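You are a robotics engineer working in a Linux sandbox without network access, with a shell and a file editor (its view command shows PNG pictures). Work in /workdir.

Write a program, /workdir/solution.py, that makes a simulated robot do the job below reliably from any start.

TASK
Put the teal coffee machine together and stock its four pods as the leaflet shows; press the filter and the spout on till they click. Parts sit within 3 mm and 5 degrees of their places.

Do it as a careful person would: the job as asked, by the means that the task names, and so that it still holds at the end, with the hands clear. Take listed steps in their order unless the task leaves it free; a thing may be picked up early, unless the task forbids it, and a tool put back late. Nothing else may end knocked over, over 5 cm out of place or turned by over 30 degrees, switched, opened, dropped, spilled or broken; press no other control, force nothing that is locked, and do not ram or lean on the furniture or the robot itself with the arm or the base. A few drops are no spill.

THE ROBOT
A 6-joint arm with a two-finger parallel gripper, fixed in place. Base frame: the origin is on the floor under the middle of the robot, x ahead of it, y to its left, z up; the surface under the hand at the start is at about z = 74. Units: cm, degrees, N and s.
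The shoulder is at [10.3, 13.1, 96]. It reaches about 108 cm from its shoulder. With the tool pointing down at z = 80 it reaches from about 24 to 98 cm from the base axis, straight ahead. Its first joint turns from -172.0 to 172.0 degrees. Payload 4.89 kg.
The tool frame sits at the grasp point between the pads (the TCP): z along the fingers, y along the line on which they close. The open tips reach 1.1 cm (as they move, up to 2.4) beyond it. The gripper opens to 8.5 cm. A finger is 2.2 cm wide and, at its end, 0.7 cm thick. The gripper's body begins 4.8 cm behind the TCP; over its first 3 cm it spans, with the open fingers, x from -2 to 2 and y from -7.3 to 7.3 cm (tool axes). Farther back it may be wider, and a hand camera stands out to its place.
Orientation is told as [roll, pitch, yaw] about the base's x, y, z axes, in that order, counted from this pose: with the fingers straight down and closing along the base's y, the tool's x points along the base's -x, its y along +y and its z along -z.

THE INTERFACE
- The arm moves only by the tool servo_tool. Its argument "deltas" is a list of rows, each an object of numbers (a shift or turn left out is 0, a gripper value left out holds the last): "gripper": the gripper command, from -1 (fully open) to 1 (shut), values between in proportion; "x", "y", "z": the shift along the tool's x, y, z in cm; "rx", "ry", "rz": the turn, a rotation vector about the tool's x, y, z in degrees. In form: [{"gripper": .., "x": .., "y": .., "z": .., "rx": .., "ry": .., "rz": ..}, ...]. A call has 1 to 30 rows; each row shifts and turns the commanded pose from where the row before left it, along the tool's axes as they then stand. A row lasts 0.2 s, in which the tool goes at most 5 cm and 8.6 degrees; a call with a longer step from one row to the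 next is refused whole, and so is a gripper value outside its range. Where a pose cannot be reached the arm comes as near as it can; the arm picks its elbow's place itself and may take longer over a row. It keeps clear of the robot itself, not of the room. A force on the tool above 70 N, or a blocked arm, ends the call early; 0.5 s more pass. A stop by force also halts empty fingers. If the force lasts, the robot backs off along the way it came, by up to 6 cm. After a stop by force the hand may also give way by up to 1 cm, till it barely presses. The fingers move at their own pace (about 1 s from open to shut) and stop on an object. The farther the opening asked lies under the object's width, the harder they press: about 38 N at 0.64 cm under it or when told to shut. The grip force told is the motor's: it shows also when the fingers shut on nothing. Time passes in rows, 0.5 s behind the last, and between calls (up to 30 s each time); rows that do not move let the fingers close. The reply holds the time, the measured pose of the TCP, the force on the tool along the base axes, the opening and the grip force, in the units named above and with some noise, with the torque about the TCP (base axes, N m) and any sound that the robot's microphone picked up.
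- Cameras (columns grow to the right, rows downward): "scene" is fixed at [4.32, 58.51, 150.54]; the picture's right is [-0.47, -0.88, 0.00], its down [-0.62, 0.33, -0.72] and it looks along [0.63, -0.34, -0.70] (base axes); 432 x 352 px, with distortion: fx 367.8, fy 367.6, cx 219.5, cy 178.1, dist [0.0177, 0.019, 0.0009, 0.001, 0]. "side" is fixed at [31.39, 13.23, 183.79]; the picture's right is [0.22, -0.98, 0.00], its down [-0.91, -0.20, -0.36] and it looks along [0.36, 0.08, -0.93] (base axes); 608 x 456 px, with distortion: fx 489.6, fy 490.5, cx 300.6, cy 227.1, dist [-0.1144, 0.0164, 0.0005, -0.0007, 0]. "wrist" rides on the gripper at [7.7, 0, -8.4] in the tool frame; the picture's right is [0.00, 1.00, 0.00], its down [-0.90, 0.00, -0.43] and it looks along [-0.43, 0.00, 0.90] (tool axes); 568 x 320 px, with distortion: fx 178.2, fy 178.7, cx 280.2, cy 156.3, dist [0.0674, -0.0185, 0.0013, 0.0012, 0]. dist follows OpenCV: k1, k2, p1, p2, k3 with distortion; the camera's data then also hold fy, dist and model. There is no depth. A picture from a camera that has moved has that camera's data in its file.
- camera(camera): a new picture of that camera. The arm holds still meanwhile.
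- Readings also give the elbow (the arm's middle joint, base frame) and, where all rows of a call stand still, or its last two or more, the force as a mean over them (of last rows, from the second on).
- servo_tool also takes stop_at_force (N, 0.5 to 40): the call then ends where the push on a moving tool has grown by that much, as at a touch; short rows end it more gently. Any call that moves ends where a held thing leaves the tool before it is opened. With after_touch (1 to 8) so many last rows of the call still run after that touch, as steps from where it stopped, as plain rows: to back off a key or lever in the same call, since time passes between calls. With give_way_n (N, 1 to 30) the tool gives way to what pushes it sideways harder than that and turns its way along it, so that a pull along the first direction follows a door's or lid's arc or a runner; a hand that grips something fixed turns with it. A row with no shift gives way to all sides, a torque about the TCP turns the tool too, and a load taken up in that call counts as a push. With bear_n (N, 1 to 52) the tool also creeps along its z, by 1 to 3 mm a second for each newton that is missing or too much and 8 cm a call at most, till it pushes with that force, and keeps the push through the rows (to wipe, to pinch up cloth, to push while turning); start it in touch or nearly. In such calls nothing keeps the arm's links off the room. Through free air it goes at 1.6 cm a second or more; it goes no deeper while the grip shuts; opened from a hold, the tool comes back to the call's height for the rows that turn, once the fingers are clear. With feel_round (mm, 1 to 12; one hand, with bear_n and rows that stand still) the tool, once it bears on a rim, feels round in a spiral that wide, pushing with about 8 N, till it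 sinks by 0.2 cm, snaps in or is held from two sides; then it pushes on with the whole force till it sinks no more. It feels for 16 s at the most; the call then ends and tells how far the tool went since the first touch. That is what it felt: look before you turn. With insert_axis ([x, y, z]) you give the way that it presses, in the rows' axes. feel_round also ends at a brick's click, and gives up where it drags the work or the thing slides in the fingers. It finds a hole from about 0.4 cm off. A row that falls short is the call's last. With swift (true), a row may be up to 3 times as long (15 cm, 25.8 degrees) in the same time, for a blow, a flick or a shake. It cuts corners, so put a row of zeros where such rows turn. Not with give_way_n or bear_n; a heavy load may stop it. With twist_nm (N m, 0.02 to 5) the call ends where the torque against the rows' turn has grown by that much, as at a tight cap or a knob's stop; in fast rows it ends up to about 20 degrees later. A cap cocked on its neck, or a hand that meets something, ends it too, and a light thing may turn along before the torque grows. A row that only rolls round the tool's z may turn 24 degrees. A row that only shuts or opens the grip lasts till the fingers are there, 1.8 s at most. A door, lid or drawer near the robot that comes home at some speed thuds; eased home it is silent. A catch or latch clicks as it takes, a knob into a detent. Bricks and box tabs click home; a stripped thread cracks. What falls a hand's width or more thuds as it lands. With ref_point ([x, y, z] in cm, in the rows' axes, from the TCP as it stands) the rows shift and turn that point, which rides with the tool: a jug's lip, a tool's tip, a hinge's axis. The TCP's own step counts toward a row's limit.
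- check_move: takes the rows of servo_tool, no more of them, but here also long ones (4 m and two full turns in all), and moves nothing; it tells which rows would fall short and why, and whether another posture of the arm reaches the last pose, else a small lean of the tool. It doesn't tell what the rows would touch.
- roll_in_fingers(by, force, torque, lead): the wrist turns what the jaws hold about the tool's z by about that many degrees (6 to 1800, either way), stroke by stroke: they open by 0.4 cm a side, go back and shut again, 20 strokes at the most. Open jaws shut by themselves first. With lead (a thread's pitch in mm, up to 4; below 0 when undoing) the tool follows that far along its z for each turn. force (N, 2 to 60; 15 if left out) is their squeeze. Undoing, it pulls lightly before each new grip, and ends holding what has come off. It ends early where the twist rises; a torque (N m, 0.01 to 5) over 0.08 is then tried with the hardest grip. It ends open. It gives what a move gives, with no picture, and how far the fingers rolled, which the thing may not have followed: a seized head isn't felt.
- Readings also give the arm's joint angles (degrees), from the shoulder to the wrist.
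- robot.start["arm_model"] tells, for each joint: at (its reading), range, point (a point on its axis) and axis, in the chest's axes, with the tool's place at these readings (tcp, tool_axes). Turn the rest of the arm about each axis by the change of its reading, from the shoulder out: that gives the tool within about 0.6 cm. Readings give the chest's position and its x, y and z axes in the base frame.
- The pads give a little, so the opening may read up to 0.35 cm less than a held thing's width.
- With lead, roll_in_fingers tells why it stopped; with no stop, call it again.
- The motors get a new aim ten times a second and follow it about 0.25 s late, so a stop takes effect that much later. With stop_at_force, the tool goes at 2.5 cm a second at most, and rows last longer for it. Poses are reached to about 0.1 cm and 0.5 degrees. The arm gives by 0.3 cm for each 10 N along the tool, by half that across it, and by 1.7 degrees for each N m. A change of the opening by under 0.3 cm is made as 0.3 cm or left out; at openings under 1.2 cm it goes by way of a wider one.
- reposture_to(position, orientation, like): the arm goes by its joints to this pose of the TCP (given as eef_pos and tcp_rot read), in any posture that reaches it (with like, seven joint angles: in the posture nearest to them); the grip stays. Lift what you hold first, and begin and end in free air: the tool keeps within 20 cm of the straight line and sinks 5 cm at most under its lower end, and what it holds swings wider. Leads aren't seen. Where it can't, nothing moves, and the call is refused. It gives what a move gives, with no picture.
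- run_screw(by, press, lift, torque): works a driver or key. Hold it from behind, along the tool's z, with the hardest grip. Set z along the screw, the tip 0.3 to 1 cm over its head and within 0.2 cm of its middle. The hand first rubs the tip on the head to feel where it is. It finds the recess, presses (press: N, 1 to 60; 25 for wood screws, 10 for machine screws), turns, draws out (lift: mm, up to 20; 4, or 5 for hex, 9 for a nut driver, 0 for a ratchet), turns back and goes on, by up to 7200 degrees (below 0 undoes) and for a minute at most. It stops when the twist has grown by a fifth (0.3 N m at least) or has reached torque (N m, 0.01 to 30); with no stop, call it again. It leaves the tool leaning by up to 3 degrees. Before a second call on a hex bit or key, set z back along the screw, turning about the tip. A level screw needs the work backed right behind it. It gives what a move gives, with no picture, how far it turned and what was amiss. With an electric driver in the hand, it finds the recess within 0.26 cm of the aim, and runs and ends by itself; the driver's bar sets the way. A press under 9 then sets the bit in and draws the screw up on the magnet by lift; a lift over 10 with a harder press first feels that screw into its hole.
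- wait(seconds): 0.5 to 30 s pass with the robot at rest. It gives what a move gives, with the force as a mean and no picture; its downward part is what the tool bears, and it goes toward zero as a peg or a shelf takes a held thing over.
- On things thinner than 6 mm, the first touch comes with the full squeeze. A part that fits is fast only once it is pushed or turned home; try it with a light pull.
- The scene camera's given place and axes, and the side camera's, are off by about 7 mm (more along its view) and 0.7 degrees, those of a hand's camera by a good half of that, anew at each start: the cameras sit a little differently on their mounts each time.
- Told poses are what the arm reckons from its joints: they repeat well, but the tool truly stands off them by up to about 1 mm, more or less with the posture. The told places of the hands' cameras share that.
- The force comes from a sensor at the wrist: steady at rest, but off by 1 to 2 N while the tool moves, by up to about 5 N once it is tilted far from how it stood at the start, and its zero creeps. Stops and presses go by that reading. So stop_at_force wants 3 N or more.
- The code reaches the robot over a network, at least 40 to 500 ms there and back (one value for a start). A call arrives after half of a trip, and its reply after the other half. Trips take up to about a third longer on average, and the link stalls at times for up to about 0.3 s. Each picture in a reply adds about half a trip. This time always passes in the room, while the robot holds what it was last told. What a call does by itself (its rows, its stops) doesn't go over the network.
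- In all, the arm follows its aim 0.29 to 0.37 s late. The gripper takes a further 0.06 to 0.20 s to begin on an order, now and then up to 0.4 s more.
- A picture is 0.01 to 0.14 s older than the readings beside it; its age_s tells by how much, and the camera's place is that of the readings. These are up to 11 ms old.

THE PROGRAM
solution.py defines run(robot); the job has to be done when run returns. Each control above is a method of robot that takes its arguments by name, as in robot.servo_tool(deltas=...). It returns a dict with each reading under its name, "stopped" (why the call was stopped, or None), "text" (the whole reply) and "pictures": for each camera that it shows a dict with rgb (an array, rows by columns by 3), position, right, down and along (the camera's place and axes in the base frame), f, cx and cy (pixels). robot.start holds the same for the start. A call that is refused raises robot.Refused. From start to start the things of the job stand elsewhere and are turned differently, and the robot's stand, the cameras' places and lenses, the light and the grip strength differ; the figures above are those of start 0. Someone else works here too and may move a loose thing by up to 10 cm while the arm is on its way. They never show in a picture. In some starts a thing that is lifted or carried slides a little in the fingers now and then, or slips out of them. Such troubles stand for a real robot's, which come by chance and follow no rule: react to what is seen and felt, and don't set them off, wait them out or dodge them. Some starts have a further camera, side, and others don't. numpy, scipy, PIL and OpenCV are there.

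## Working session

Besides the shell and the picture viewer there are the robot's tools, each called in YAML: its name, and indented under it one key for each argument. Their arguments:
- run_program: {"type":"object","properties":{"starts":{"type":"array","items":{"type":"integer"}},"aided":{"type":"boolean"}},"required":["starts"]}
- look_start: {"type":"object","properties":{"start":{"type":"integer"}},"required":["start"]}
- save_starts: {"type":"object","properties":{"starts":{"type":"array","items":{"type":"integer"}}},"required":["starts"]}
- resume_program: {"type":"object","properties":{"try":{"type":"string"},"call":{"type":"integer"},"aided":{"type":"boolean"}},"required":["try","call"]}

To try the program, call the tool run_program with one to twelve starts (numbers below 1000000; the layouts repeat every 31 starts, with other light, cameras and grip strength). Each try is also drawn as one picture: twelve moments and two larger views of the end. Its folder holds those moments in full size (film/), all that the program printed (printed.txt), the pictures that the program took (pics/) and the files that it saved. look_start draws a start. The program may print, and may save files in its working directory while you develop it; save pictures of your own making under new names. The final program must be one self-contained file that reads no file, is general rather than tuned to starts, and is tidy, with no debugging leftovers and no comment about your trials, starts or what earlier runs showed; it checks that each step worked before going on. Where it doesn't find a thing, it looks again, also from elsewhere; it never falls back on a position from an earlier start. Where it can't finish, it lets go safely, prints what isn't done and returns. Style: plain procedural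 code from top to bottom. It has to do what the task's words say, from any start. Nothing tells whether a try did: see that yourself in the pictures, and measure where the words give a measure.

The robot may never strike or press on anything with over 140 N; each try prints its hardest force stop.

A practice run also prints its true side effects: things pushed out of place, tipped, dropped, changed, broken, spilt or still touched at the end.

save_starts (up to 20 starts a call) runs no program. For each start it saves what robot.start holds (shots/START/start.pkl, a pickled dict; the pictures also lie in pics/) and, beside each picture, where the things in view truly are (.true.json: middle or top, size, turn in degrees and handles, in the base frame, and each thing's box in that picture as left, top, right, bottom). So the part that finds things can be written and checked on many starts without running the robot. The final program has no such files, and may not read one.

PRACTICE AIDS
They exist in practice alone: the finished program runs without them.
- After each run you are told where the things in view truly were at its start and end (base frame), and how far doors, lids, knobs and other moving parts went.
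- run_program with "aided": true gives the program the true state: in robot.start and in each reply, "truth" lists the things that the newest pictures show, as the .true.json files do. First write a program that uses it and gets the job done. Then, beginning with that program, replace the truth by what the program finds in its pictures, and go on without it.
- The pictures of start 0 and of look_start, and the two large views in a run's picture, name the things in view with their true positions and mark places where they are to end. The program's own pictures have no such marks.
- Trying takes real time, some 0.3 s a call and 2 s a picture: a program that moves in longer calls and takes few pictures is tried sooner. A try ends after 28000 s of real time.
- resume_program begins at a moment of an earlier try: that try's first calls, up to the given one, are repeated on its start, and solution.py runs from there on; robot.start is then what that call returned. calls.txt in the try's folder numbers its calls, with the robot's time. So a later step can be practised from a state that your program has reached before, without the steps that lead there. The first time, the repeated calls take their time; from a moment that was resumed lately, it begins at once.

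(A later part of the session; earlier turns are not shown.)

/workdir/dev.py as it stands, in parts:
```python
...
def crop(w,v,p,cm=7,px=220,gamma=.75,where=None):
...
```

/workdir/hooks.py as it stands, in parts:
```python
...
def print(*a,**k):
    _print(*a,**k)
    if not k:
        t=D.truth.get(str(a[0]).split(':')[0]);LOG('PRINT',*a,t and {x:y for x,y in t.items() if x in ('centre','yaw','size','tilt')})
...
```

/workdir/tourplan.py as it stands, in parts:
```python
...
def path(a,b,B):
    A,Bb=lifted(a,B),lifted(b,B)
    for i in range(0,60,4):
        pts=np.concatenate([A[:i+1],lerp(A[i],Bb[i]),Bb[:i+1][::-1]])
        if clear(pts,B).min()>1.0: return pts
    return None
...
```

run_program:
  starts: [463,464,465,466,467,468,469,470,471,472,473,474]
  aided: false

```text
start 463: the program ran to its end; ended at 1173 s after 468 calls; force stops 0; side effects: none; picture: runs/030_start463/film.png
truly, at the start (base frame, cm): teal coffee machine middle [67.3, 19.1, 82.5], turned -44.0 degrees; drip tray middle [46.5, 30.5, 75.5], turned -45.0 degrees; red float middle [37.8, 29.6, 75.4], turned -69.0 degrees; cup grid middle [35.0, 42.1, 75.2], turned -45.0 degrees; grey pod box middle [48.8, 56.6, 78.4], turned -45.0 degrees; grey box lid middle [54.8, 50.6, 75.5], turned -45.0 degrees; frother jug middle [41.7, 49.5, 78.1], turned -45.0 degrees; frother whisk middle [39.5, 36.8, 77.5], turned 34.0 degrees; round frother lid middle [61.0, 45.0, 75.6], turned -45.0 degrees; clear water tank middle [104.3, 0.4, 81.4], turned -45.0 degrees; black tank lid middle [95.5, -8.5, 75.5], turned -45.0 degrees; brew unit middle [92.5, 11.5, 77.7], turned 39.0 degrees; teal machine hood middle [84.5, 4.1, 76.9], turned -39.0 degrees; gold coffee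 pod middle [100.3, 5.7, 75.8], turned 112.0 degrees; purple coffee pod middle [76.8, -2.2, 75.8], turned -45.0 degrees; green coffee pod middle [96.2, -17.0, 75.4], turned 133.0 degrees
truly, at the end (base frame, cm): teal coffee machine middle [67.3, 19.1, 82.5], turned -44.0 degrees; drip tray middle [69.8, 7.4, 77.3], turned -43.0 degrees; red float middle [69.8, 7.3, 78.0], turned -97.0 degrees; cup grid middle [69.8, 7.3, 78.6], turned -43.0 degrees; grey pod box middle [64.1, 30.6, 80.2], turned -44.0 degrees; grey box lid middle [64.0, 30.6, 84.7], turned -43.0 degrees; frother jug middle [63.4, 14.3, 79.9], turned -90.0 degrees; frother whisk middle [63.5, 14.3, 79.7], turned 5.0 degrees; round frother lid middle [63.3, 14.3, 84.3], turned -73.0 degrees; clear water tank middle [71.0, 23.9, 83.2], turned -44.0 degrees; black tank lid middle [71.1, 23.9, 90.7], turned -44.0 degrees; brew unit middle [78.7, 16.6, 89.8], turned -44.0 degrees; teal machine hood middle [78.7, 16.6, 92.7], turned -43.0 degrees; gold coffee pod middle [56.3, 24.7, 77.6], turned 129.0 degrees; purple coffee pod middle [59.9, 21.4, 77.6], turned -74.0 degrees; green coffee pod middle [52.8, 21.1, 77.6], turned 164.0 degrees
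hood: the hood is no longer where it was; trying again
The machine is put together and stocked.

start 464: the program ran to its end; ended at 1647 s after 562 calls; force stops 0; side effects: none; picture: runs/030_start464/film.png
truly, at the start (base frame, cm): teal coffee machine middle [70.4, 29.5, 82.5], turned -49.0 degrees; drip tray middle [40.6, 42.2, 75.5], turned -47.0 degrees; red float middle [48.2, 44.9, 75.8], turned 51.0 degrees; cup grid middle [33.8, 47.6, 75.2], turned -45.0 degrees; grey pod box middle [47.6, 62.1, 78.4], turned -45.0 degrees; grey box lid middle [53.6, 56.1, 75.5], turned -45.0 degrees; frother jug middle [40.5, 55.0, 78.1], turned -45.0 degrees; frother whisk middle [46.2, 49.3, 77.5], turned -45.0 degrees; round frother lid middle [59.8, 50.5, 75.6], turned -45.0 degrees; clear water tank middle [104.1, 6.9, 81.4], turned -38.0 degrees; black tank lid middle [96.4, -2.9, 75.5], turned -38.0 degrees; brew unit middle [91.0, 17.8, 77.7], turned -38.0 degrees; teal machine hood middle [85.4, 6.6, 76.9], turned -38.0 degrees; gold coffee pod middle [86.6, -6.5, 75.8], turned -38.0 degrees; purple coffee pod middle [77.1, 1.0, 75.8], turned -38.0 degrees; green coffee pod middle [91.4, -10.2, 75.8], turned -38.0 degrees
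truly, at the end (base frame, cm): teal coffee machine middle [70.4, 29.5, 82.5], turned -49.0 degrees; drip tray middle [71.9, 17.6, 77.3], turned -49.0 degrees; red float middle [72.0, 17.6, 78.0], turned -73.0 degrees; cup grid middle [71.9, 17.6, 78.6], turned -49.0 degrees; grey pod box middle [68.3, 41.2, 80.2], turned -49.0 degrees; grey box lid middle [68.3, 41.2, 84.7], turned -49.0 degrees; frother jug middle [66.1, 25.1, 79.9], turned -78.0 degrees; frother whisk middle [66.2, 25.1, 79.7], turned -81.0 degrees; round frother lid middle [66.1, 25.1, 84.3], turned -64.0 degrees; clear water tank middle [74.5, 33.8, 83.2], turned -48.0 degrees; black tank lid middle [74.5, 33.8, 90.7], turned -47.0 degrees; brew unit middle [81.5, 26.0, 89.8], turned -48.0 degrees; teal machine hood middle [81.4, 25.9, 92.7], turned -49.0 degrees; gold coffee pod middle [59.9, 36.1, 77.6], turned -4.0 degrees; purple coffee pod middle [63.3, 32.4, 77.6], turned -87.0 degrees; green coffee pod middle [56.1, 32.7, 77.6], turned 5.0 degrees
drip tray: the fingers did not close on the drip tray; trying again
box lid: the box lid slipped out of the fingers; trying again
gold pod: the gold pod slipped out of the fingers; trying again
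The machine is put together and stocked.

start 465: the program ran to its end; ended at 1238 s after 476 calls; force stops 0; side effects: none; picture: runs/030_start465/film.png
truly, at the start (base frame, cm): teal coffee machine middle [71.4, 16.7, 82.5], turned 130.0 degrees; drip tray middle [50.1, 27.0, 75.5], turned -45.0 degrees; red float middle [40.5, 50.0, 75.4], turned 172.0 degrees; cup grid middle [40.9, 34.9, 75.3], turned -96.0 degrees; grey pod box middle [52.3, 53.0, 78.4], turned -45.0 degrees; grey box lid middle [58.3, 47.0, 75.5], turned -45.0 degrees; frother jug middle [45.3, 46.0, 78.1], turned -45.0 degrees; frother whisk middle [52.3, 37.1, 77.5], turned -18.0 degrees; round frother lid middle [64.6, 41.5, 75.6], turned -45.0 degrees; clear water tank middle [107.8, -3.2, 81.4], turned -45.0 degrees; black tank lid middle [97.8, -8.7, 75.5], turned 55.0 degrees; brew unit middle [96.2, 9.2, 77.7], turned -45.0 degrees; teal machine hood middle [89.3, -1.2, 76.9], turned -45.0 degrees; gold coffee pod middle [99.6, 0.7, 75.8], turned -134.0 degrees; purple coffee pod middle [88.5, -14.6, 75.8], turned 165.0 degrees; green coffee pod middle [93.2, -18.7, 75.8], turned -45.0 degrees
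truly, at the end (base frame, cm): teal coffee machine middle [71.4, 16.7, 82.5], turned 130.0 degrees; drip tray middle [70.2, 28.8, 77.3], turned -50.0 degrees; red float middle [70.2, 28.8, 78.0], turned 93.0 degrees; cup grid middle [70.2, 28.9, 78.6], turned -50.0 degrees; grey pod box middle [73.2, 4.9, 80.2], turned -50.0 degrees; grey box lid middle [73.1, 4.9, 84.7], turned -50.0 degrees; frother jug middle [75.8, 21.1, 79.9], turned -82.0 degrees; frother whisk middle [75.9, 21.1, 79.7], turned -39.0 degrees; round frother lid middle [75.8, 21.1, 84.3], turned -65.0 degrees; clear water tank middle [67.1, 12.6, 83.2], turned -50.0 degrees; black tank lid middle [67.1, 12.5, 90.7], turned 130.0 degrees; brew unit middle [60.3, 20.5, 89.8], turned -50.0 degrees; teal machine hood middle [60.4, 20.5, 92.7], turned -50.0 degrees; gold coffee pod middle [81.7, 9.8, 77.6], turned -109.0 degrees; purple coffee pod middle [78.5, 13.7, 77.6], turned 114.0 degrees; green coffee pod middle [85.6, 13.1, 77.6], turned -20.0 degrees
hood: the hood slipped out of the fingers; trying again
The machine is put together and stocked.

start 466: the program ran to its end; ended at 2094 s after 796 calls; force stops 0; side effects: none; picture: runs/030_start466/film.png
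truly, at the start (base frame, cm): teal coffee machine middle [70.5, 15.7, 82.5], turned 34.0 degrees; drip tray middle [50.1, 27.0, 75.5], turned -45.0 degrees; red float middle [34.4, 44.0, 75.4], turned 104.0 degrees; cup grid middle [46.4, 35.8, 75.2], turned -136.0 degrees; grey pod box middle [52.3, 53.0, 78.4], turned -45.0 degrees; grey box lid middle [58.3, 47.0, 75.5], turned -45.0 degrees; frother jug middle [45.3, 46.0, 78.1], turned -45.0 degrees; frother whisk middle [52.0, 42.1, 77.5], turned 154.0 degrees; round frother lid middle [66.2, 42.6, 75.6], turned -151.0 degrees; clear water tank middle [112.1, -5.9, 81.4], turned -48.0 degrees; black tank lid middle [101.0, -12.3, 75.5], turned 15.0 degrees; brew unit middle [101.0, 7.0, 77.7], turned -48.0 degrees; teal machine hood middle [93.7, -3.0, 76.9], turned -48.0 degrees; gold coffee pod middle [92.6, -16.2, 75.8], turned -48.0 degrees; purple coffee pod middle [84.5, -7.2, 75.8], turned -48.0 degrees; green coffee pod middle [96.7, -20.7, 75.8], turned -48.0 degrees
truly, at the end (base frame, cm): teal coffee machine middle [70.5, 15.7, 82.5], turned 34.0 degrees; drip tray middle [82.6, 15.8, 77.3], turned 34.0 degrees; red float middle [82.6, 15.8, 78.0], turned 169.0 degrees; cup grid middle [82.6, 15.8, 78.6], turned 35.0 degrees; grey pod box middle [58.6, 15.0, 80.2], turned -145.0 degrees; grey box lid middle [58.5, 15.0, 84.7], turned -145.0 degrees; frother jug middle [74.3, 10.9, 79.9], turned -88.0 degrees; frother whisk middle [74.3, 10.9, 79.7], turned 129.0 degrees; round frother lid middle [74.4, 10.9, 84.3], turned -175.0 degrees; clear water tank middle [66.6, 20.4, 83.2], turned 35.0 degrees; black tank lid middle [66.7, 20.3, 90.7], turned 35.0 degrees; brew unit middle [75.4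, 26.2, 89.8], turned 35.0 degrees; teal machine hood middle [75.3, 26.3, 92.7], turned 35.0 degrees; gold coffee pod middle [62.6, 6.0, 77.6], turned -12.0 degrees; purple coffee pod middle [66.8, 8.9, 77.6], turned 61.0 degrees; green coffee pod middle [65.5, 2.0, 77.6], turned -43.0 degrees
pod box: the pod box slipped out of the fingers; trying again
pod box: the fingers met something on their way to the pod box; trying again
float: the float slipped out of the fingers; trying again
The machine is put together and stocked.

start 467: the program ran to its end; ended at 1253 s after 503 calls; force stops 0; side effects: none; picture: runs/030_start467/film.png
truly, at the start (base frame, cm): teal coffee machine middle [73.4, 23.1, 82.5], turned -44.0 degrees; drip tray middle [47.6, 36.8, 75.5], turned -43.0 degrees; red float middle [49.0, 52.4, 75.8], turned -36.0 degrees; cup grid middle [35.8, 48.0, 75.2], turned -43.0 degrees; grey pod box middle [49.2, 62.9, 78.4], turned -43.0 degrees; grey box lid middle [55.4, 57.1, 75.5], turned -43.0 degrees; frother jug middle [42.3, 55.7, 78.1], turned -43.0 degrees; frother whisk middle [44.7, 47.1, 77.5], turned -145.0 degrees; round frother lid middle [61.7, 51.7, 75.6], turned -43.0 degrees; clear water tank middle [111.9, 5.9, 81.4], turned -31.0 degrees; black tank lid middle [105.5, -4.8, 75.5], turned -31.0 degrees; brew unit middle [97.5, 15.1, 77.7], turned -31.0 degrees; teal machine hood middle [93.4, 3.3, 76.9], turned -31.0 degrees; gold coffee pod middle [96.5, -16.5, 75.4], turned 89.0 degrees; purple coffee pod middle [85.8, -3.3, 75.8], turned -31.0 degrees; green coffee pod middle [102.9, 4.9, 75.8], turned 51.0 degrees
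truly, at the end (base frame, cm): teal coffee machine middle [73.4, 23.1, 82.5], turned -44.0 degrees; drip tray middle [76.0, 11.3, 77.3], turned -44.0 degrees; red float middle [76.0, 11.3, 78.0], turned 57.0 degrees; cup grid middle [76.0, 11.2, 78.6], turned -44.0 degrees; grey pod box middle [70.4, 34.7, 80.2], turned -44.0 degrees; grey box lid middle [70.3, 34.6, 84.7], turned -43.0 degrees; frother jug middle [69.4, 18.3, 79.9], turned -87.0 degrees; frother whisk middle [69.5, 18.3, 79.7], turned -170.0 degrees; round frother lid middle [69.4, 18.2, 84.3], turned -73.0 degrees; clear water tank middle [77.2, 27.8, 83.2], turned -44.0 degrees; black tank lid middle [77.2, 27.9, 90.7], turned -43.0 degrees; brew unit middle [84.8, 20.5, 89.8], turned -44.0 degrees; teal machine hood middle [84.8, 20.6, 92.7], turned -44.0 degrees; gold coffee pod middle [62.3, 28.8, 77.6], turned 120.0 degrees; purple coffee pod middle [66.0, 25.4, 77.6], turned -60.0 degrees; green coffee pod middle [58.9, 25.1, 77.6], turned 67.0 degrees
cup grid: the cup grid slipped out of the fingers; trying again
filter: the filter slipped out of the fingers; trying again
The machine is put together and stocked.

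start 468: the program ran to its end; ended at 1210 s after 475 calls; force stops 0; side effects: none; picture: runs/030_start468/film.png
truly, at the start (base frame, cm): teal coffee machine middle [64.7, 28.6, 82.5], turned -47.0 degrees; drip tray middle [43.0, 41.2, 75.5], turned -45.0 degrees; red float middle [38.4, 69.5, 75.4], turned -133.0 degrees; cup grid middle [31.5, 50.4, 75.3], turned 31.0 degrees; grey pod box middle [45.3, 67.2, 78.4], turned -45.0 degrees; grey box lid middle [51.3, 61.2, 75.5], turned -45.0 degrees; frother jug middle [38.2, 60.1, 78.1], turned -45.0 degrees; frother whisk middle [40.9, 52.3, 77.5], turned -21.0 degrees; round frother lid middle [57.5, 55.6, 75.6], turned -45.0 degrees; clear water tank middle [105.3, 13.2, 81.4], turned -37.0 degrees; black tank lid middle [97.8, 3.2, 75.5], turned -37.0 degrees; brew unit middle [92.1, 23.9, 77.7], turned -37.0 degrees; teal machine hood middle [89.2, 12.0, 76.9], turned 47.0 degrees; gold coffee pod middle [88.1, -0.5, 75.8], turned -37.0 degrees; purple coffee pod middle [87.3, -11.5, 75.4], turned 153.0 degrees; green coffee pod middle [93.0, -4.2, 75.8], turned -37.0 degrees
truly, at the end (base frame, cm): teal coffee machine middle [64.7, 28.6, 82.5], turned -47.0 degrees; drip tray middle [66.7, 16.6, 77.3], turned -46.0 degrees; red float middle [66.7, 16.7, 78.0], turned -89.0 degrees; cup grid middle [66.7, 16.6, 78.6], turned -47.0 degrees; grey pod box middle [62.2, 40.2, 80.2], turned -46.0 degrees; grey box lid middle [62.1, 40.2, 84.7], turned -46.0 degrees; frother jug middle [60.5, 23.9, 79.9], turned -91.0 degrees; frother whisk middle [60.6, 24.0, 79.7], turned -53.0 degrees; round frother lid middle [60.6, 24.0, 84.3], turned -76.0 degrees; clear water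 tank middle [68.8, 33.1, 83.2], turned -47.0 degrees; black tank lid middle [68.8, 33.1, 90.7], turned -46.0 degrees; brew unit middle [75.9, 25.4, 89.8], turned -47.0 degrees; teal machine hood middle [75.9, 25.4, 92.7], turned 134.0 degrees; gold coffee pod middle [54.1, 34.9, 77.6], turned -9.0 degrees; purple coffee pod middle [57.5, 31.2, 77.6], turned 107.0 degrees; green coffee pod middle [50.4, 31.4, 77.6], turned -8.0 degrees
drip tray: the fingers did not close on the drip tray; trying again
The machine is put together and stocked.

start 469: the program ran to its end; ended at 1135 s after 446 calls; force stops 0; side effects: none; picture: runs/030_start469/film.png
truly, at the start (base frame, cm): teal coffee machine middle [70.7, 21.1, 82.5], turned -42.0 degrees; drip tray middle [44.5, 35.1, 75.5], turned -49.0 degrees; red float middle [51.9, 46.8, 75.8], turned -143.0 degrees; cup grid middle [33.7, 47.3, 75.2], turned -49.0 degrees; grey pod box middle [48.4, 60.9, 78.4], turned -49.0 degrees; grey box lid middle [54.0, 54.6, 75.5], turned -49.0 degrees; frother jug middle [40.9, 54.3, 78.1], turned -49.0 degrees; frother whisk middle [37.8, 40.2, 77.5], turned -29.0 degrees; round frother lid middle [59.9, 48.7, 75.6], turned -49.0 degrees; clear water tank middle [112.1, 6.8, 81.4], turned -36.0 degrees; black tank lid middle [104.4, 0.3, 75.5], turned -135.0 degrees; brew unit middle [98.7, 17.2, 77.7], turned -36.0 degrees; teal machine hood middle [93.5, 5.9, 76.9], turned -36.0 degrees; gold coffee pod middle [95.2, -7.2, 75.8], turned -36.0 degrees; purple coffee pod middle [85.4, -0.1, 75.8], turned -36.0 degrees; green coffee pod middle [100.1, -10.8, 75.8], turned -36.0 degrees
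truly, at the end (base frame, cm): teal coffee machine middle [70.7, 21.1, 82.5], turned -42.0 degrees; drip tray middle [73.4, 9.3, 77.3], turned -42.0 degrees; red float middle [73.3, 9.3, 78.0], turned -20.0 degrees; cup grid middle [73.4, 9.3, 78.6], turned -42.0 degrees; grey pod box middle [67.3, 32.4, 80.2], turned -42.0 degrees; grey box lid middle [67.2, 32.5, 84.7], turned -42.0 degrees; frother jug middle [66.9, 16.2, 79.9], turned -90.0 degrees; frother whisk middle [67.0, 16.1, 79.7], turned -55.0 degrees; round frother lid middle [67.0, 16.2, 84.3], turned -75.0 degrees; clear water tank middle [74.3, 25.8, 83.2], turned -42.0 degrees; black tank lid middle [74.3, 25.8, 90.7], turned -42.0 degrees; brew unit middle [82.1, 18.8, 89.8], turned -42.0 degrees; teal machine hood middle [82.1, 18.8, 92.7], turned -42.0 degrees; gold coffee pod middle [59.6, 26.4, 77.6], turned 12.0 degrees; purple coffee pod middle [63.2, 23.1, 77.6], turned -79.0 degrees; green coffee pod middle [56.1, 22.8, 77.6], turned -18.0 degrees
The machine is put together and stocked.

start 470: the program ran to its end; ended at 1169 s after 442 calls; force stops 0; side effects: none; picture: runs/030_start470/film.png
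truly, at the start (base frame, cm): teal coffee machine middle [78.2, 31.3, 82.5], turned -41.0 degrees; drip tray middle [51.2, 36.5, 75.5], turned -39.0 degrees; red float middle [53.4, 45.9, 75.8], turned -129.0 degrees; cup grid middle [44.4, 43.7, 75.2], turned 127.0 degrees; grey pod box middle [50.7, 62.7, 78.4], turned -39.0 degrees; grey box lid middle [57.3, 57.3, 75.5], turned -39.0 degrees; frother jug middle [46.3, 54.4, 78.1], turned -23.0 degrees; frother whisk middle [37.2, 48.2, 77.5], turned -56.0 degrees; round frother lid middle [64.0, 52.5, 75.6], turned -39.0 degrees; clear water tank middle [111.4, 5.1, 81.4], turned -43.0 degrees; black tank lid middle [102.9, -4.1, 75.5], turned -43.0 degrees; brew unit middle [99.3, 17.0, 77.7], turned -43.0 degrees; teal machine hood middle [95.5, 3.8, 76.9], turned -42.0 degrees; gold coffee pod middle [93.0, -6.8, 75.8], turned -43.0 degrees; purple coffee pod middle [92.8, 13.3, 75.8], turned 46.0 degrees; green coffee pod middle [86.9, 6.6, 75.8], turned 172.0 degrees
truly, at the end (base frame, cm): teal coffee machine middle [78.2, 31.3, 82.5], turned -41.0 degrees; drip tray middle [81.2, 19.6, 77.3], turned -41.0 degrees; red float middle [81.2, 19.6, 78.0], turned -35.0 degrees; cup grid middle [81.1, 19.6, 78.6], turned 139.0 degrees; grey pod box middle [74.5, 42.7, 80.2], turned -41.0 degrees; grey box lid middle [74.4, 42.6, 84.7], turned -41.0 degrees; frother jug middle [74.5, 26.3, 79.9], turned -47.0 degrees; frother whisk middle [74.4, 26.3, 79.7], turned -82.0 degrees; round frother lid middle [74.5, 26.3, 84.3], turned -64.0 degrees; clear water tank middle [81.7, 36.1, 83.2], turned -41.0 degrees; black tank lid middle [81.7, 36.1, 90.7], turned -42.0 degrees; brew unit middle [89.7, 29.2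, 89.8], turned -41.0 degrees; teal machine hood middle [89.6, 29.3, 92.7], turned -41.0 degrees; gold coffee pod middle [67.0, 36.5, 77.6], turned -39.0 degrees; purple coffee pod middle [70.7, 33.3, 77.6], turned 49.0 degrees; green coffee pod middle [63.6, 32.8, 77.6], turned -169.0 degrees
The machine is put together and stocked.

start 471: the program ran to its end; ended at 1400 s after 482 calls; force stops 0; side effects: none; picture: runs/030_start471/film.png
truly, at the start (base frame, cm): teal coffee machine middle [58.8, -34.9, 82.5], turned -10.0 degrees; drip tray middle [47.8, -11.0, 75.5], turned -86.0 degrees; red float middle [43.0, -2.6, 75.8], turned -140.0 degrees; cup grid middle [46.8, 5.2, 75.2], turned -86.0 degrees; grey pod box middle [66.7, 7.0, 78.4], turned -86.0 degrees; grey box lid middle [67.2, -1.5, 75.5], turned -86.0 degrees; frother jug middle [56.7, 6.3, 78.1], turned -86.0 degrees; frother whisk middle [55.2, -3.3, 77.5], turned 86.0 degrees; round frother lid middle [67.2, -10.0, 75.6], turned 13.0 degrees; clear water tank middle [70.8, -75.0, 81.4], turned -80.0 degrees; black tank lid middle [58.5, -77.2, 75.5], turned -80.0 degrees; brew unit middle [69.3, -62.4, 77.7], turned -7.0 degrees; teal machine hood middle [56.8, -62.8, 76.9], turned -80.0 degrees; gold coffee pod middle [48.9, -73.4, 75.8], turned -80.0 degrees; purple coffee pod middle [46.8, -61.4, 75.8], turned -80.0 degrees; green coffee pod middle [49.9, -79.3, 75.8], turned -80.0 degrees
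truly, at the end (base frame, cm): teal coffee machine middle [58.8, -34.9, 82.5], turned -10.0 degrees; drip tray middle [67.5, -43.2, 77.3], turned -10.0 degrees; red float middle [67.5, -43.2, 78.0], turned -89.0 degrees; cup grid middle [67.6, -43.3, 78.6], turned -10.0 degrees; grey pod box middle [49.8, -27.1, 80.2], turned 171.0 degrees; grey box lid middle [49.7, -27.1, 84.7], turned 171.0 degrees; frother jug middle [58.2, -41.0, 79.9], turned -126.0 degrees; frother whisk middle [58.2, -41.0, 79.7], turned 62.0 degrees; round frother lid middle [58.2, -41.0, 84.3], turned -11.0 degrees; clear water tank middle [59.3, -29.0, 83.2], turned -10.0 degrees; black tank lid middle [59.3, -28.9, 90.7], turned -10.0 degrees; brew unit middle [69.7, -30.7, 89.8], turned -10.0 degrees; teal machine hood middle [69.7, -30.6, 92.7], turned -9.0 degrees; gold coffee pod middle [46.4, -36.4, 77.6], turned -74.0 degrees; purple coffee pod middle [51.4, -37.1, 77.6], turned -28.0 degrees; green coffee pod middle [45.7, -41.3, 77.6], turned -75.0 degrees
The machine is put together and stocked.

start 472: the program ran to its end; ended at 1400 s after 485 calls; force stops 0; side effects: none; picture: runs/030_start472/film.png
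truly, at the start (base frame, cm): teal coffee machine middle [58.6, -37.6, 82.5], turned -89.0 degrees; drip tray middle [49.2, -16.2, 75.5], turned -88.0 degrees; red float middle [43.8, 7.4, 74.8], turned 20.0 degrees; cup grid middle [48.7, 0.1, 75.2], turned -88.0 degrees; grey pod box middle [68.7, 1.2, 78.4], turned -88.0 degrees; grey box lid middle [68.9, -7.3, 75.5], turned -88.0 degrees; frother jug middle [58.7, 0.9, 78.1], turned -88.0 degrees; frother whisk middle [55.0, -8.2, 77.5], turned 145.0 degrees; round frother lid middle [69.7, -15.6, 75.6], turned -88.0 degrees; clear water tank middle [74.0, -81.0, 81.4], turned -88.0 degrees; black tank lid middle [61.5, -81.4, 75.5], turned -88.0 degrees; brew unit middle [73.9, -64.0, 77.7], turned -88.0 degrees; teal machine hood middle [61.8, -66.9, 76.9], turned -88.0 degrees; gold coffee pod middle [52.5, -76.3, 75.8], turned -88.0 degrees; purple coffee pod middle [52.1, -64.1, 75.8], turned -88.0 degrees; green coffee pod middle [52.8, -82.4, 75.8], turned -88.0 degrees
truly, at the end (base frame, cm): teal coffee machine middle [58.6, -37.6, 82.5], turned -89.0 degrees; drip tray middle [52.1, -47.7, 77.3], turned -89.0 degrees; red float middle [52.0, -47.7, 78.0], turned -130.0 degrees; cup grid middle [52.1, -47.8, 78.6], turned -89.0 degrees; grey pod box middle [64.6, -27.3, 80.2], turned -89.0 degrees; grey box lid middle [64.6, -27.3, 84.7], turned -89.0 degrees; frother jug middle [52.4, -38.2, 79.9], turned -129.0 degrees; frother whisk middle [52.5, -38.2, 79.7], turned 117.0 degrees; round frother lid middle [52.4, -38.3, 84.3], turned -117.0 degrees; clear water tank middle [64.6, -36.9, 83.2], turned -89.0 degrees; black tank lid middle [64.6, -36.9, 90.7], turned -89.0 degrees; brew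 unit middle [64.9, -47.4, 89.8], turned -89.0 degrees; teal machine hood middle [64.8, -47.4, 92.7], turned -89.0 degrees; gold coffee pod middle [54.9, -25.7, 77.6], turned -57.0 degrees; purple coffee pod middle [54.9, -30.9, 77.6], turned -132.0 degrees; green coffee pod middle [49.7, -25.9, 77.6], turned -72.0 degrees
The machine is put together and stocked.

start 473: the program ran to its end; ended at 1137 s after 453 calls; force stops 0; side effects: none; picture: runs/030_start473/film.png
truly, at the start (base frame, cm): teal coffee machine middle [68.5, 20.5, 82.5], turned 49.0 degrees; drip tray middle [53.6, 37.6, 75.5], turned -45.0 degrees; red float middle [32.5, 49.5, 75.4], turned 97.0 degrees; cup grid middle [42.1, 49.1, 75.2], turned -45.0 degrees; grey pod box middle [55.9, 63.6, 78.4], turned -45.0 degrees; grey box lid middle [61.9, 57.6, 75.5], turned -45.0 degrees; frother jug middle [48.8, 56.6, 78.1], turned -45.0 degrees; frother whisk middle [50.2, 47.4, 77.5], turned 112.0 degrees; round frother lid middle [68.1, 52.1, 75.6], turned -45.0 degrees; clear water tank middle [113.2, 4.7, 81.4], turned -43.0 degrees; black tank lid middle [104.7, -4.5, 75.5], turned -43.0 degrees; brew unit middle [101.1, 16.7, 77.7], turned -43.0 degrees; teal machine hood middle [94.6, 6.0, 76.9], turned -43.0 degrees; gold coffee pod middle [97.7, -2.4, 75.8], turned -124.0 degrees; purple coffee pod middle [85.8, 1.2, 75.8], turned -43.0 degrees; green coffee pod middle [99.1, -11.3, 75.8], turned -43.0 degrees
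truly, at the end (base frame, cm): teal coffee machine middle [68.5, 20.5, 82.5], turned 49.0 degrees; drip tray middle [80.3, 23.5, 77.3], turned 49.0 degrees; red float middle [80.2, 23.6, 78.0], turned 11.0 degrees; cup grid middle [80.3, 23.4, 78.6], turned -131.0 degrees; grey pod box middle [57.2, 16.9, 80.2], turned -131.0 degrees; grey box lid middle [57.1, 16.9, 84.7], turned -131.0 degrees; frother jug middle [73.5, 16.8, 79.9], turned -88.0 degrees; frother whisk middle [73.5, 16.8, 79.7], turned 86.0 degrees; round frother lid middle [73.5, 16.8, 84.3], turned -71.0 degrees; clear water tank middle [63.6, 24.1, 83.2], turned 49.0 degrees; black tank lid middle [63.7, 24.1, 90.7], turned 49.0 degrees; brew unit middle [70.5, 32.0, 89.8], turned 48.0 degrees; teal machine hood middle [70.6, 32.0, 92.7], turned 49.0 degrees; gold coffee pod middle [63.3, 9.1, 77.6], turned -135.0 degrees; purple coffee pod middle [66.7, 13.0, 77.6], turned -54.0 degrees; green coffee pod middle [67.1, 6.0, 77.6], turned -39.0 degrees
The machine is put together and stocked.

start 474: the program ran to its end; ended at 1376 s after 507 calls; force stops 0; side effects: none; picture: runs/030_start474/film.png
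truly, at the start (base frame, cm): teal coffee machine middle [76.3, 14.1, 82.5], turned -38.0 degrees; drip tray middle [51.6, 23.9, 75.5], turned -44.0 degrees; red float middle [43.8, 31.6, 75.8], turned 150.0 degrees; cup grid middle [39.9, 35.1, 75.2], turned -44.0 degrees; grey pod box middle [53.3, 49.9, 78.4], turned -44.0 degrees; grey box lid middle [59.5, 44.1, 75.5], turned -44.0 degrees; frother jug middle [46.4, 42.7, 78.1], turned -44.0 degrees; frother whisk middle [49.8, 35.7, 77.5], turned -66.0 degrees; round frother lid middle [65.8, 38.7, 75.6], turned -44.0 degrees; clear water tank middle [109.0, -4.7, 81.4], turned 126.0 degrees; black tank lid middle [102.5, -15.6, 75.5], turned -45.0 degrees; brew unit middle [102.0, 2.4, 77.7], turned -86.0 degrees; teal machine hood middle [92.8, -4.7, 76.9], turned -45.0 degrees; gold coffee pod middle [92.4, -17.9, 75.8], turned -45.0 degrees; purple coffee pod middle [83.8, -9.3, 75.8], turned -45.0 degrees; green coffee pod middle [100.9, -26.1, 75.4], turned 101.0 degrees
truly, at the end (base frame, cm): teal coffee machine middle [76.3, 14.1, 82.5], turned -38.0 degrees; drip tray middle [80.0, 2.5, 77.3], turned -38.0 degrees; red float middle [80.0, 2.6, 78.0], turned 82.0 degrees; cup grid middle [80.0, 2.5, 78.6], turned -38.0 degrees; grey pod box middle [72.1, 25.3, 80.2], turned -38.0 degrees; grey box lid middle [72.1, 25.3, 84.7], turned -38.0 degrees; frother jug middle [72.8, 8.8, 79.9], turned -83.0 degrees; frother whisk middle [72.8, 8.9, 79.7], turned -90.0 degrees; round frother lid middle [72.8, 8.8, 84.3], turned -67.0 degrees; clear water tank middle [79.6, 19.2, 83.2], turned 142.0 degrees; black tank lid middle [79.6, 19.2, 90.7], turned -39.0 degrees; brew unit middle [87.9, 12.5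, 89.8], turned -38.0 degrees; teal machine hood middle [87.8, 12.5, 92.7], turned -38.0 degrees; gold coffee pod middle [64.8, 18.8, 77.6], turned -23.0 degrees; purple coffee pod middle [68.8, 15.6, 77.6], turned -39.0 degrees; green coffee pod middle [61.6, 14.8, 77.6], turned 123.0 degrees
drip tray: the drip tray is no longer where it was; trying again
gold pod: the gold pod slipped out of the fingers; trying again
The machine is put together and stocked.
```

```bash
cd /workdir && ls && cmp solution.py final_v2.py && echo same && ls runs | tail -20 && ls runs/030_start463 runs/030_start463/film && cat summ.py | head -60
```

```text
P30.pkl
__pycache__
a0.txt
a1.txt
ba.py
brew385.pkl
brew385top.pkl
build.py
cal12.pkl
cal12b.pkl
cal12c.pkl
cal3.pkl
cal30.pkl
cap.txt
conf.pkl
dev.py
devgeom.py
devlib.py
dimfit.py
e1.py
e10.py
e11.py
e12.py
e13.py
e14.py
e15.py
e16.py
e2.py
e20.py
e21.py
e21a.txt
e21b.txt
e22.py
e23.py
e24.py
e25.py
e26.py
e27.py
e28.py
e29.py
e29b.py
e3.py
e30.py
e30b.py
e31.py
e32.py
e32b.py
e4.py
e40.py
e41.py
e42.py
e43.py
e44.py
e45.py
e46.py
e47.py
e48.py
e5.py
e50.py
e51.py
e52.py
e53.py
e54.py
e55.py
e56.py
e57.py
e58.py
e59.py
e6.py
e60.py
e61.py
e62.py
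e63.py
e64.py
e65.py
e66.py
e67.py
e68.py
e69.py
e7.py
e70.py
e71.py
e72.py
e73.py
e74.py
e75.py
e76.py
e77.py
e78.py
e79.py
e8.py
e80.py
e81.py
e82.py
e83.py
e84.py
e85.py
e86.py
e87.py
e88.py
e89.py
e9.py
e90.py
e91.py
e92.py
e93.py
e94.py
e95.py
e96.py
ed.py
f1.py
f2.py
f3.py
f385.pkl
f4.py
f5.py
final_v1.py
final_v2.py
g1.py
g2.py
g3.py
g4.py
g5.py
g6.py
g7.py
given.pkl
holds.pkl
hood372.pkl
hooks.py
hooks_drop.py
kin.py
leaf.py
leaflets.pkl
lg.py
mach30.pkl
mont.py
o0.txt
o1.txt
o2.txt
ortho.py
p.py
p1.py
p2.py
p3.py
p4.py
p5.py
pics
plans_a0.pkl
plans_a1.pkl
plans_b0.pkl
plans_b1.pkl
podcases.pkl
podviews.pkl
probe.py
runs
shapefit.py
shots
solution.py
spout30.pkl
src
src_v1
src_v2
src_v3
src_v4
src_v5
src_v6
src_v7
src_v8
src_v9
start0
stats.py
summ.py
t_look.py
tour3.pkl
tour30.pkl
tourplan.py
util.py
v
vv.py
vw.py
same
028_start455
028_start456
029_start457
029_start458
029_start459
029_start460
029_start461
029_start462
030_start463
030_start464
030_start465
030_start466
030_start467
030_start468
030_start469
030_start470
030_start471
030_start472
030_start473
030_start474
runs/030_start463:
calls.txt
film
film.png
pics
printed.txt
solution.py

runs/030_start463/film:
00_0s.png
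01_43s.png
02_89s.png
03_140s.png
04_207s.png
05_297s.png
06_369s.png
07_520s.png
08_724s.png
09_948s.png
10_1052s.png
11_1173s.png
import re,sys,glob,numpy as np
run=sys.argv[1]
num=lambda s:[float(x) for x in re.findall(r'-?\d+\.?\d*(?:e-?\d+)?',s)]
for f in sorted(glob.glob(f'/workdir/runs/{run}_*/log.txt')):
    L=open(f).read().splitlines();part='';out=[]
    for l in L:
        c=l.split(']')[0]+']'
        if '=====' in l: part=l.split('=====')[1].split('clock')[0].strip()
        elif '  hold' in l:
            e=num(l.split('[')[2])
            if np.linalg.norm(e[:3])>.3 or np.linalg.norm(e[3:])>2.5: out.append(f'{c}{part}: slid {np.round(e,1)[[0,2,4]]} '+l.split('] [')[-1])
            elif 'err' in l and np.linalg.norm(num(l.split('err')[1])[:3])>.3: out.append(f'{c}{part}: hold err '+l.split('] [')[-1])
        elif 'stop_at=12' in l or 'feel_ro' in l or ('stop_at=28' in l and 'snap' not in l): out.append(f'{c}{part}: '+re.sub(r' M \[.*?\] w \S+','',l.split(']',1)[1].strip())[:110])
        elif 'sits' in l:
            t=num(l.split('seat')[1])
            if 'False' in l or (t and np.linalg.norm(t)>.25): out.append(f'{c}{part}: '+l.split(']',1)[1].strip())
        elif 'machine False' in l or 'Traceback' in l or 'Error' in l or 'END' in l and 0: out.append(f'{c}{part}: '+l.split(']',1)[1].strip()[:100])
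        elif 'search ->' in l: out.append(c+l.split(']',1)[1].strip()[:100])
        elif 'heard' in l and 'snap' not in l and 'KEYS' not in l: out.append(f'{c}{part}: '+l.split('|')[1][:100])
    print('##',f.split('/')[-2],L[-1].split(']')[-1]);print('\n'.join(out[:int(sys.argv[2]) if len(sys.argv)>2 else 14]))
```

View /workdir/runs/030_start463/film.png

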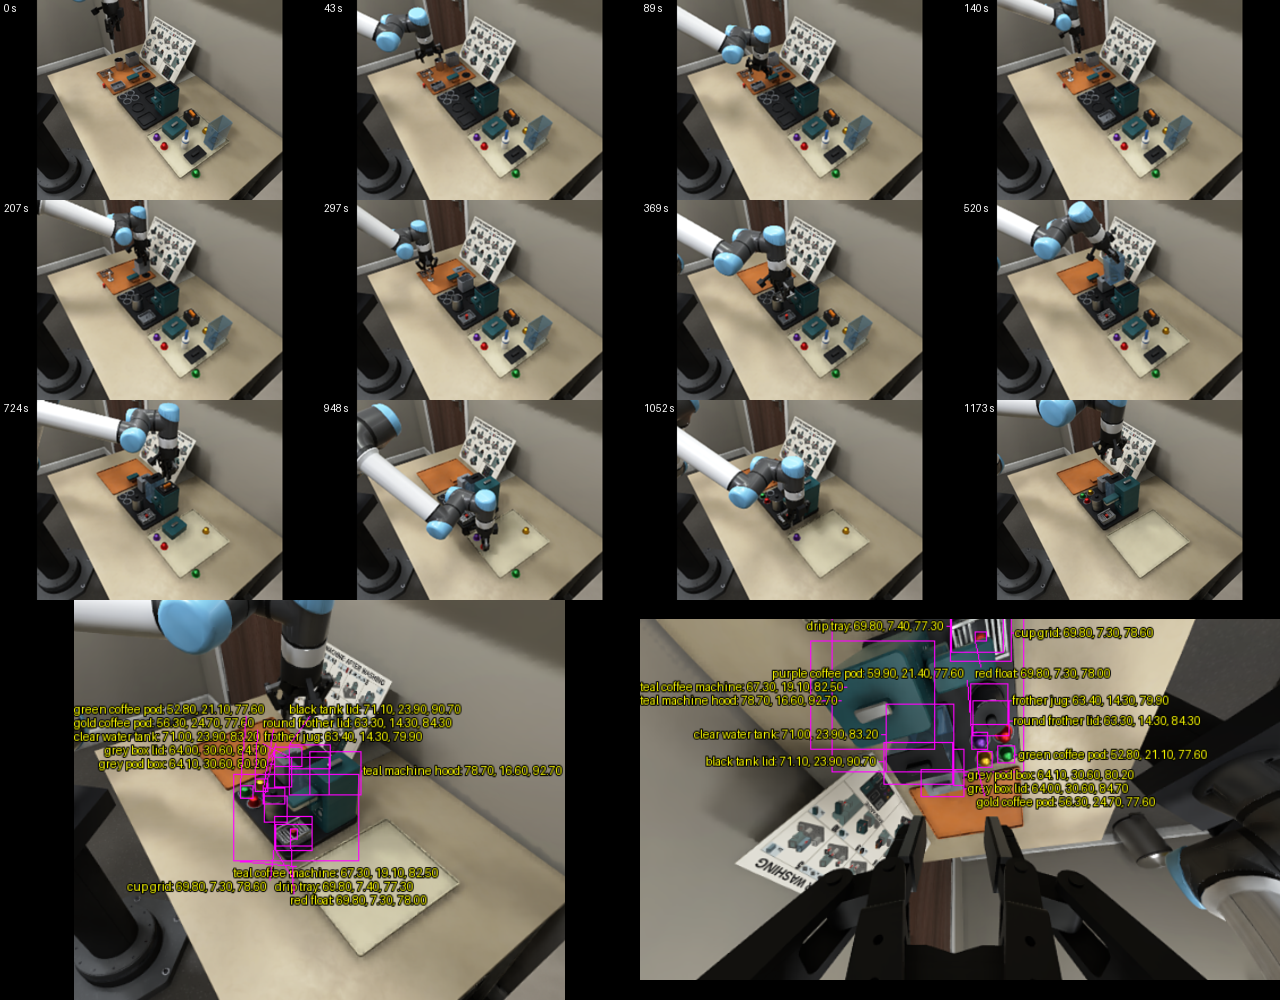

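```bash
cd /workdir && ls runs/030_start463/pics | tail -8; cat runs/030_start463/printed.txt | tail -30; tail -5 runs/030_start463/calls.txt; python3 -c "
from PIL import Image
print(Image.open('runs/030_start463/film.png').size, Image.open('runs/030_start463/film/11_1173s.png').size)"
```

```text
513_wrist.json
513_wrist.png
515_wrist.json
515_wrist.png
517_wrist.json
517_wrist.png
519_wrist.json
519_wrist.png
hood: the hood is no longer where it was; trying again
The machine is put together and stocked.
464 1162.8 s servo_tool
465 1162.9 s camera
466 1167.4 s servo_tool
467 1167.4 s camera
468 1173.3 s servo_tool
(1280, 1000) (640, 400)
```

```bash
cd /workdir && cat > endm.py <<'EOF'
import sys,glob,os
from PIL import Image,ImageDraw
run=sys.argv[1]
ds=sorted(glob.glob(f'runs/{run}_start*'))
for name,k in (('a',-1),):
    W=Image.new('RGB',(568*3,320*((len(ds)+2)//3)))
    for i,d in enumerate(ds):
        ps=sorted(glob.glob(d+'/pics/*_wrist.png'),key=lambda p:int(os.path.basename(p).split('_')[0]))
        im=Image.open(ps[k]).convert('RGB');ImageDraw.Draw(im).text((4,4),d[-3:],fill=(255,255,0))
        W.paste(im,(568*(i%3),320*(i//3)))
    W.save(f'v/end_{name}.png')
W=Image.new('RGB',(420*4,400*((len(ds)+3)//4)))
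for i,d in enumerate(ds):
    im=Image.open(sorted(glob.glob(d+'/film/*.png'))[-1]).convert('RGB').crop((110,0,530,400));ImageDraw.Draw(im).text((4,4),d[-3:],fill=(255,255,0))
    W.paste(im,(420*(i%4),400*(i//4)))
W.save('v/end_s.png')
EOF
python3 endm.py 030; for d in runs/030_*; do echo "## $d"; cat $d/printed.txt; done
```

```text
## runs/030_start463
hood: the hood is no longer where it was; trying again
The machine is put together and stocked.
## runs/030_start464
drip tray: the fingers did not close on the drip tray; trying again
box lid: the box lid slipped out of the fingers; trying again
gold pod: the gold pod slipped out of the fingers; trying again
The machine is put together and stocked.
## runs/030_start465
hood: the hood slipped out of the fingers; trying again
The machine is put together and stocked.
## runs/030_start466
pod box: the pod box slipped out of the fingers; trying again
pod box: the fingers met something on their way to the pod box; trying again
float: the float slipped out of the fingers; trying again
The machine is put together and stocked.
## runs/030_start467
cup grid: the cup grid slipped out of the fingers; trying again
filter: the filter slipped out of the fingers; trying again
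The machine is put together and stocked.
## runs/030_start468
drip tray: the fingers did not close on the drip tray; trying again
The machine is put together and stocked.
## runs/030_start469
The machine is put together and stocked.
## runs/030_start470
The machine is put together and stocked.
## runs/030_start471
The machine is put together and stocked.
## runs/030_start472
The machine is put together and stocked.
## runs/030_start473
The machine is put together and stocked.
## runs/030_start474
drip tray: the drip tray is no longer where it was; trying again
gold pod: the gold pod slipped out of the fingers; trying again
The machine is put together and stocked.
```

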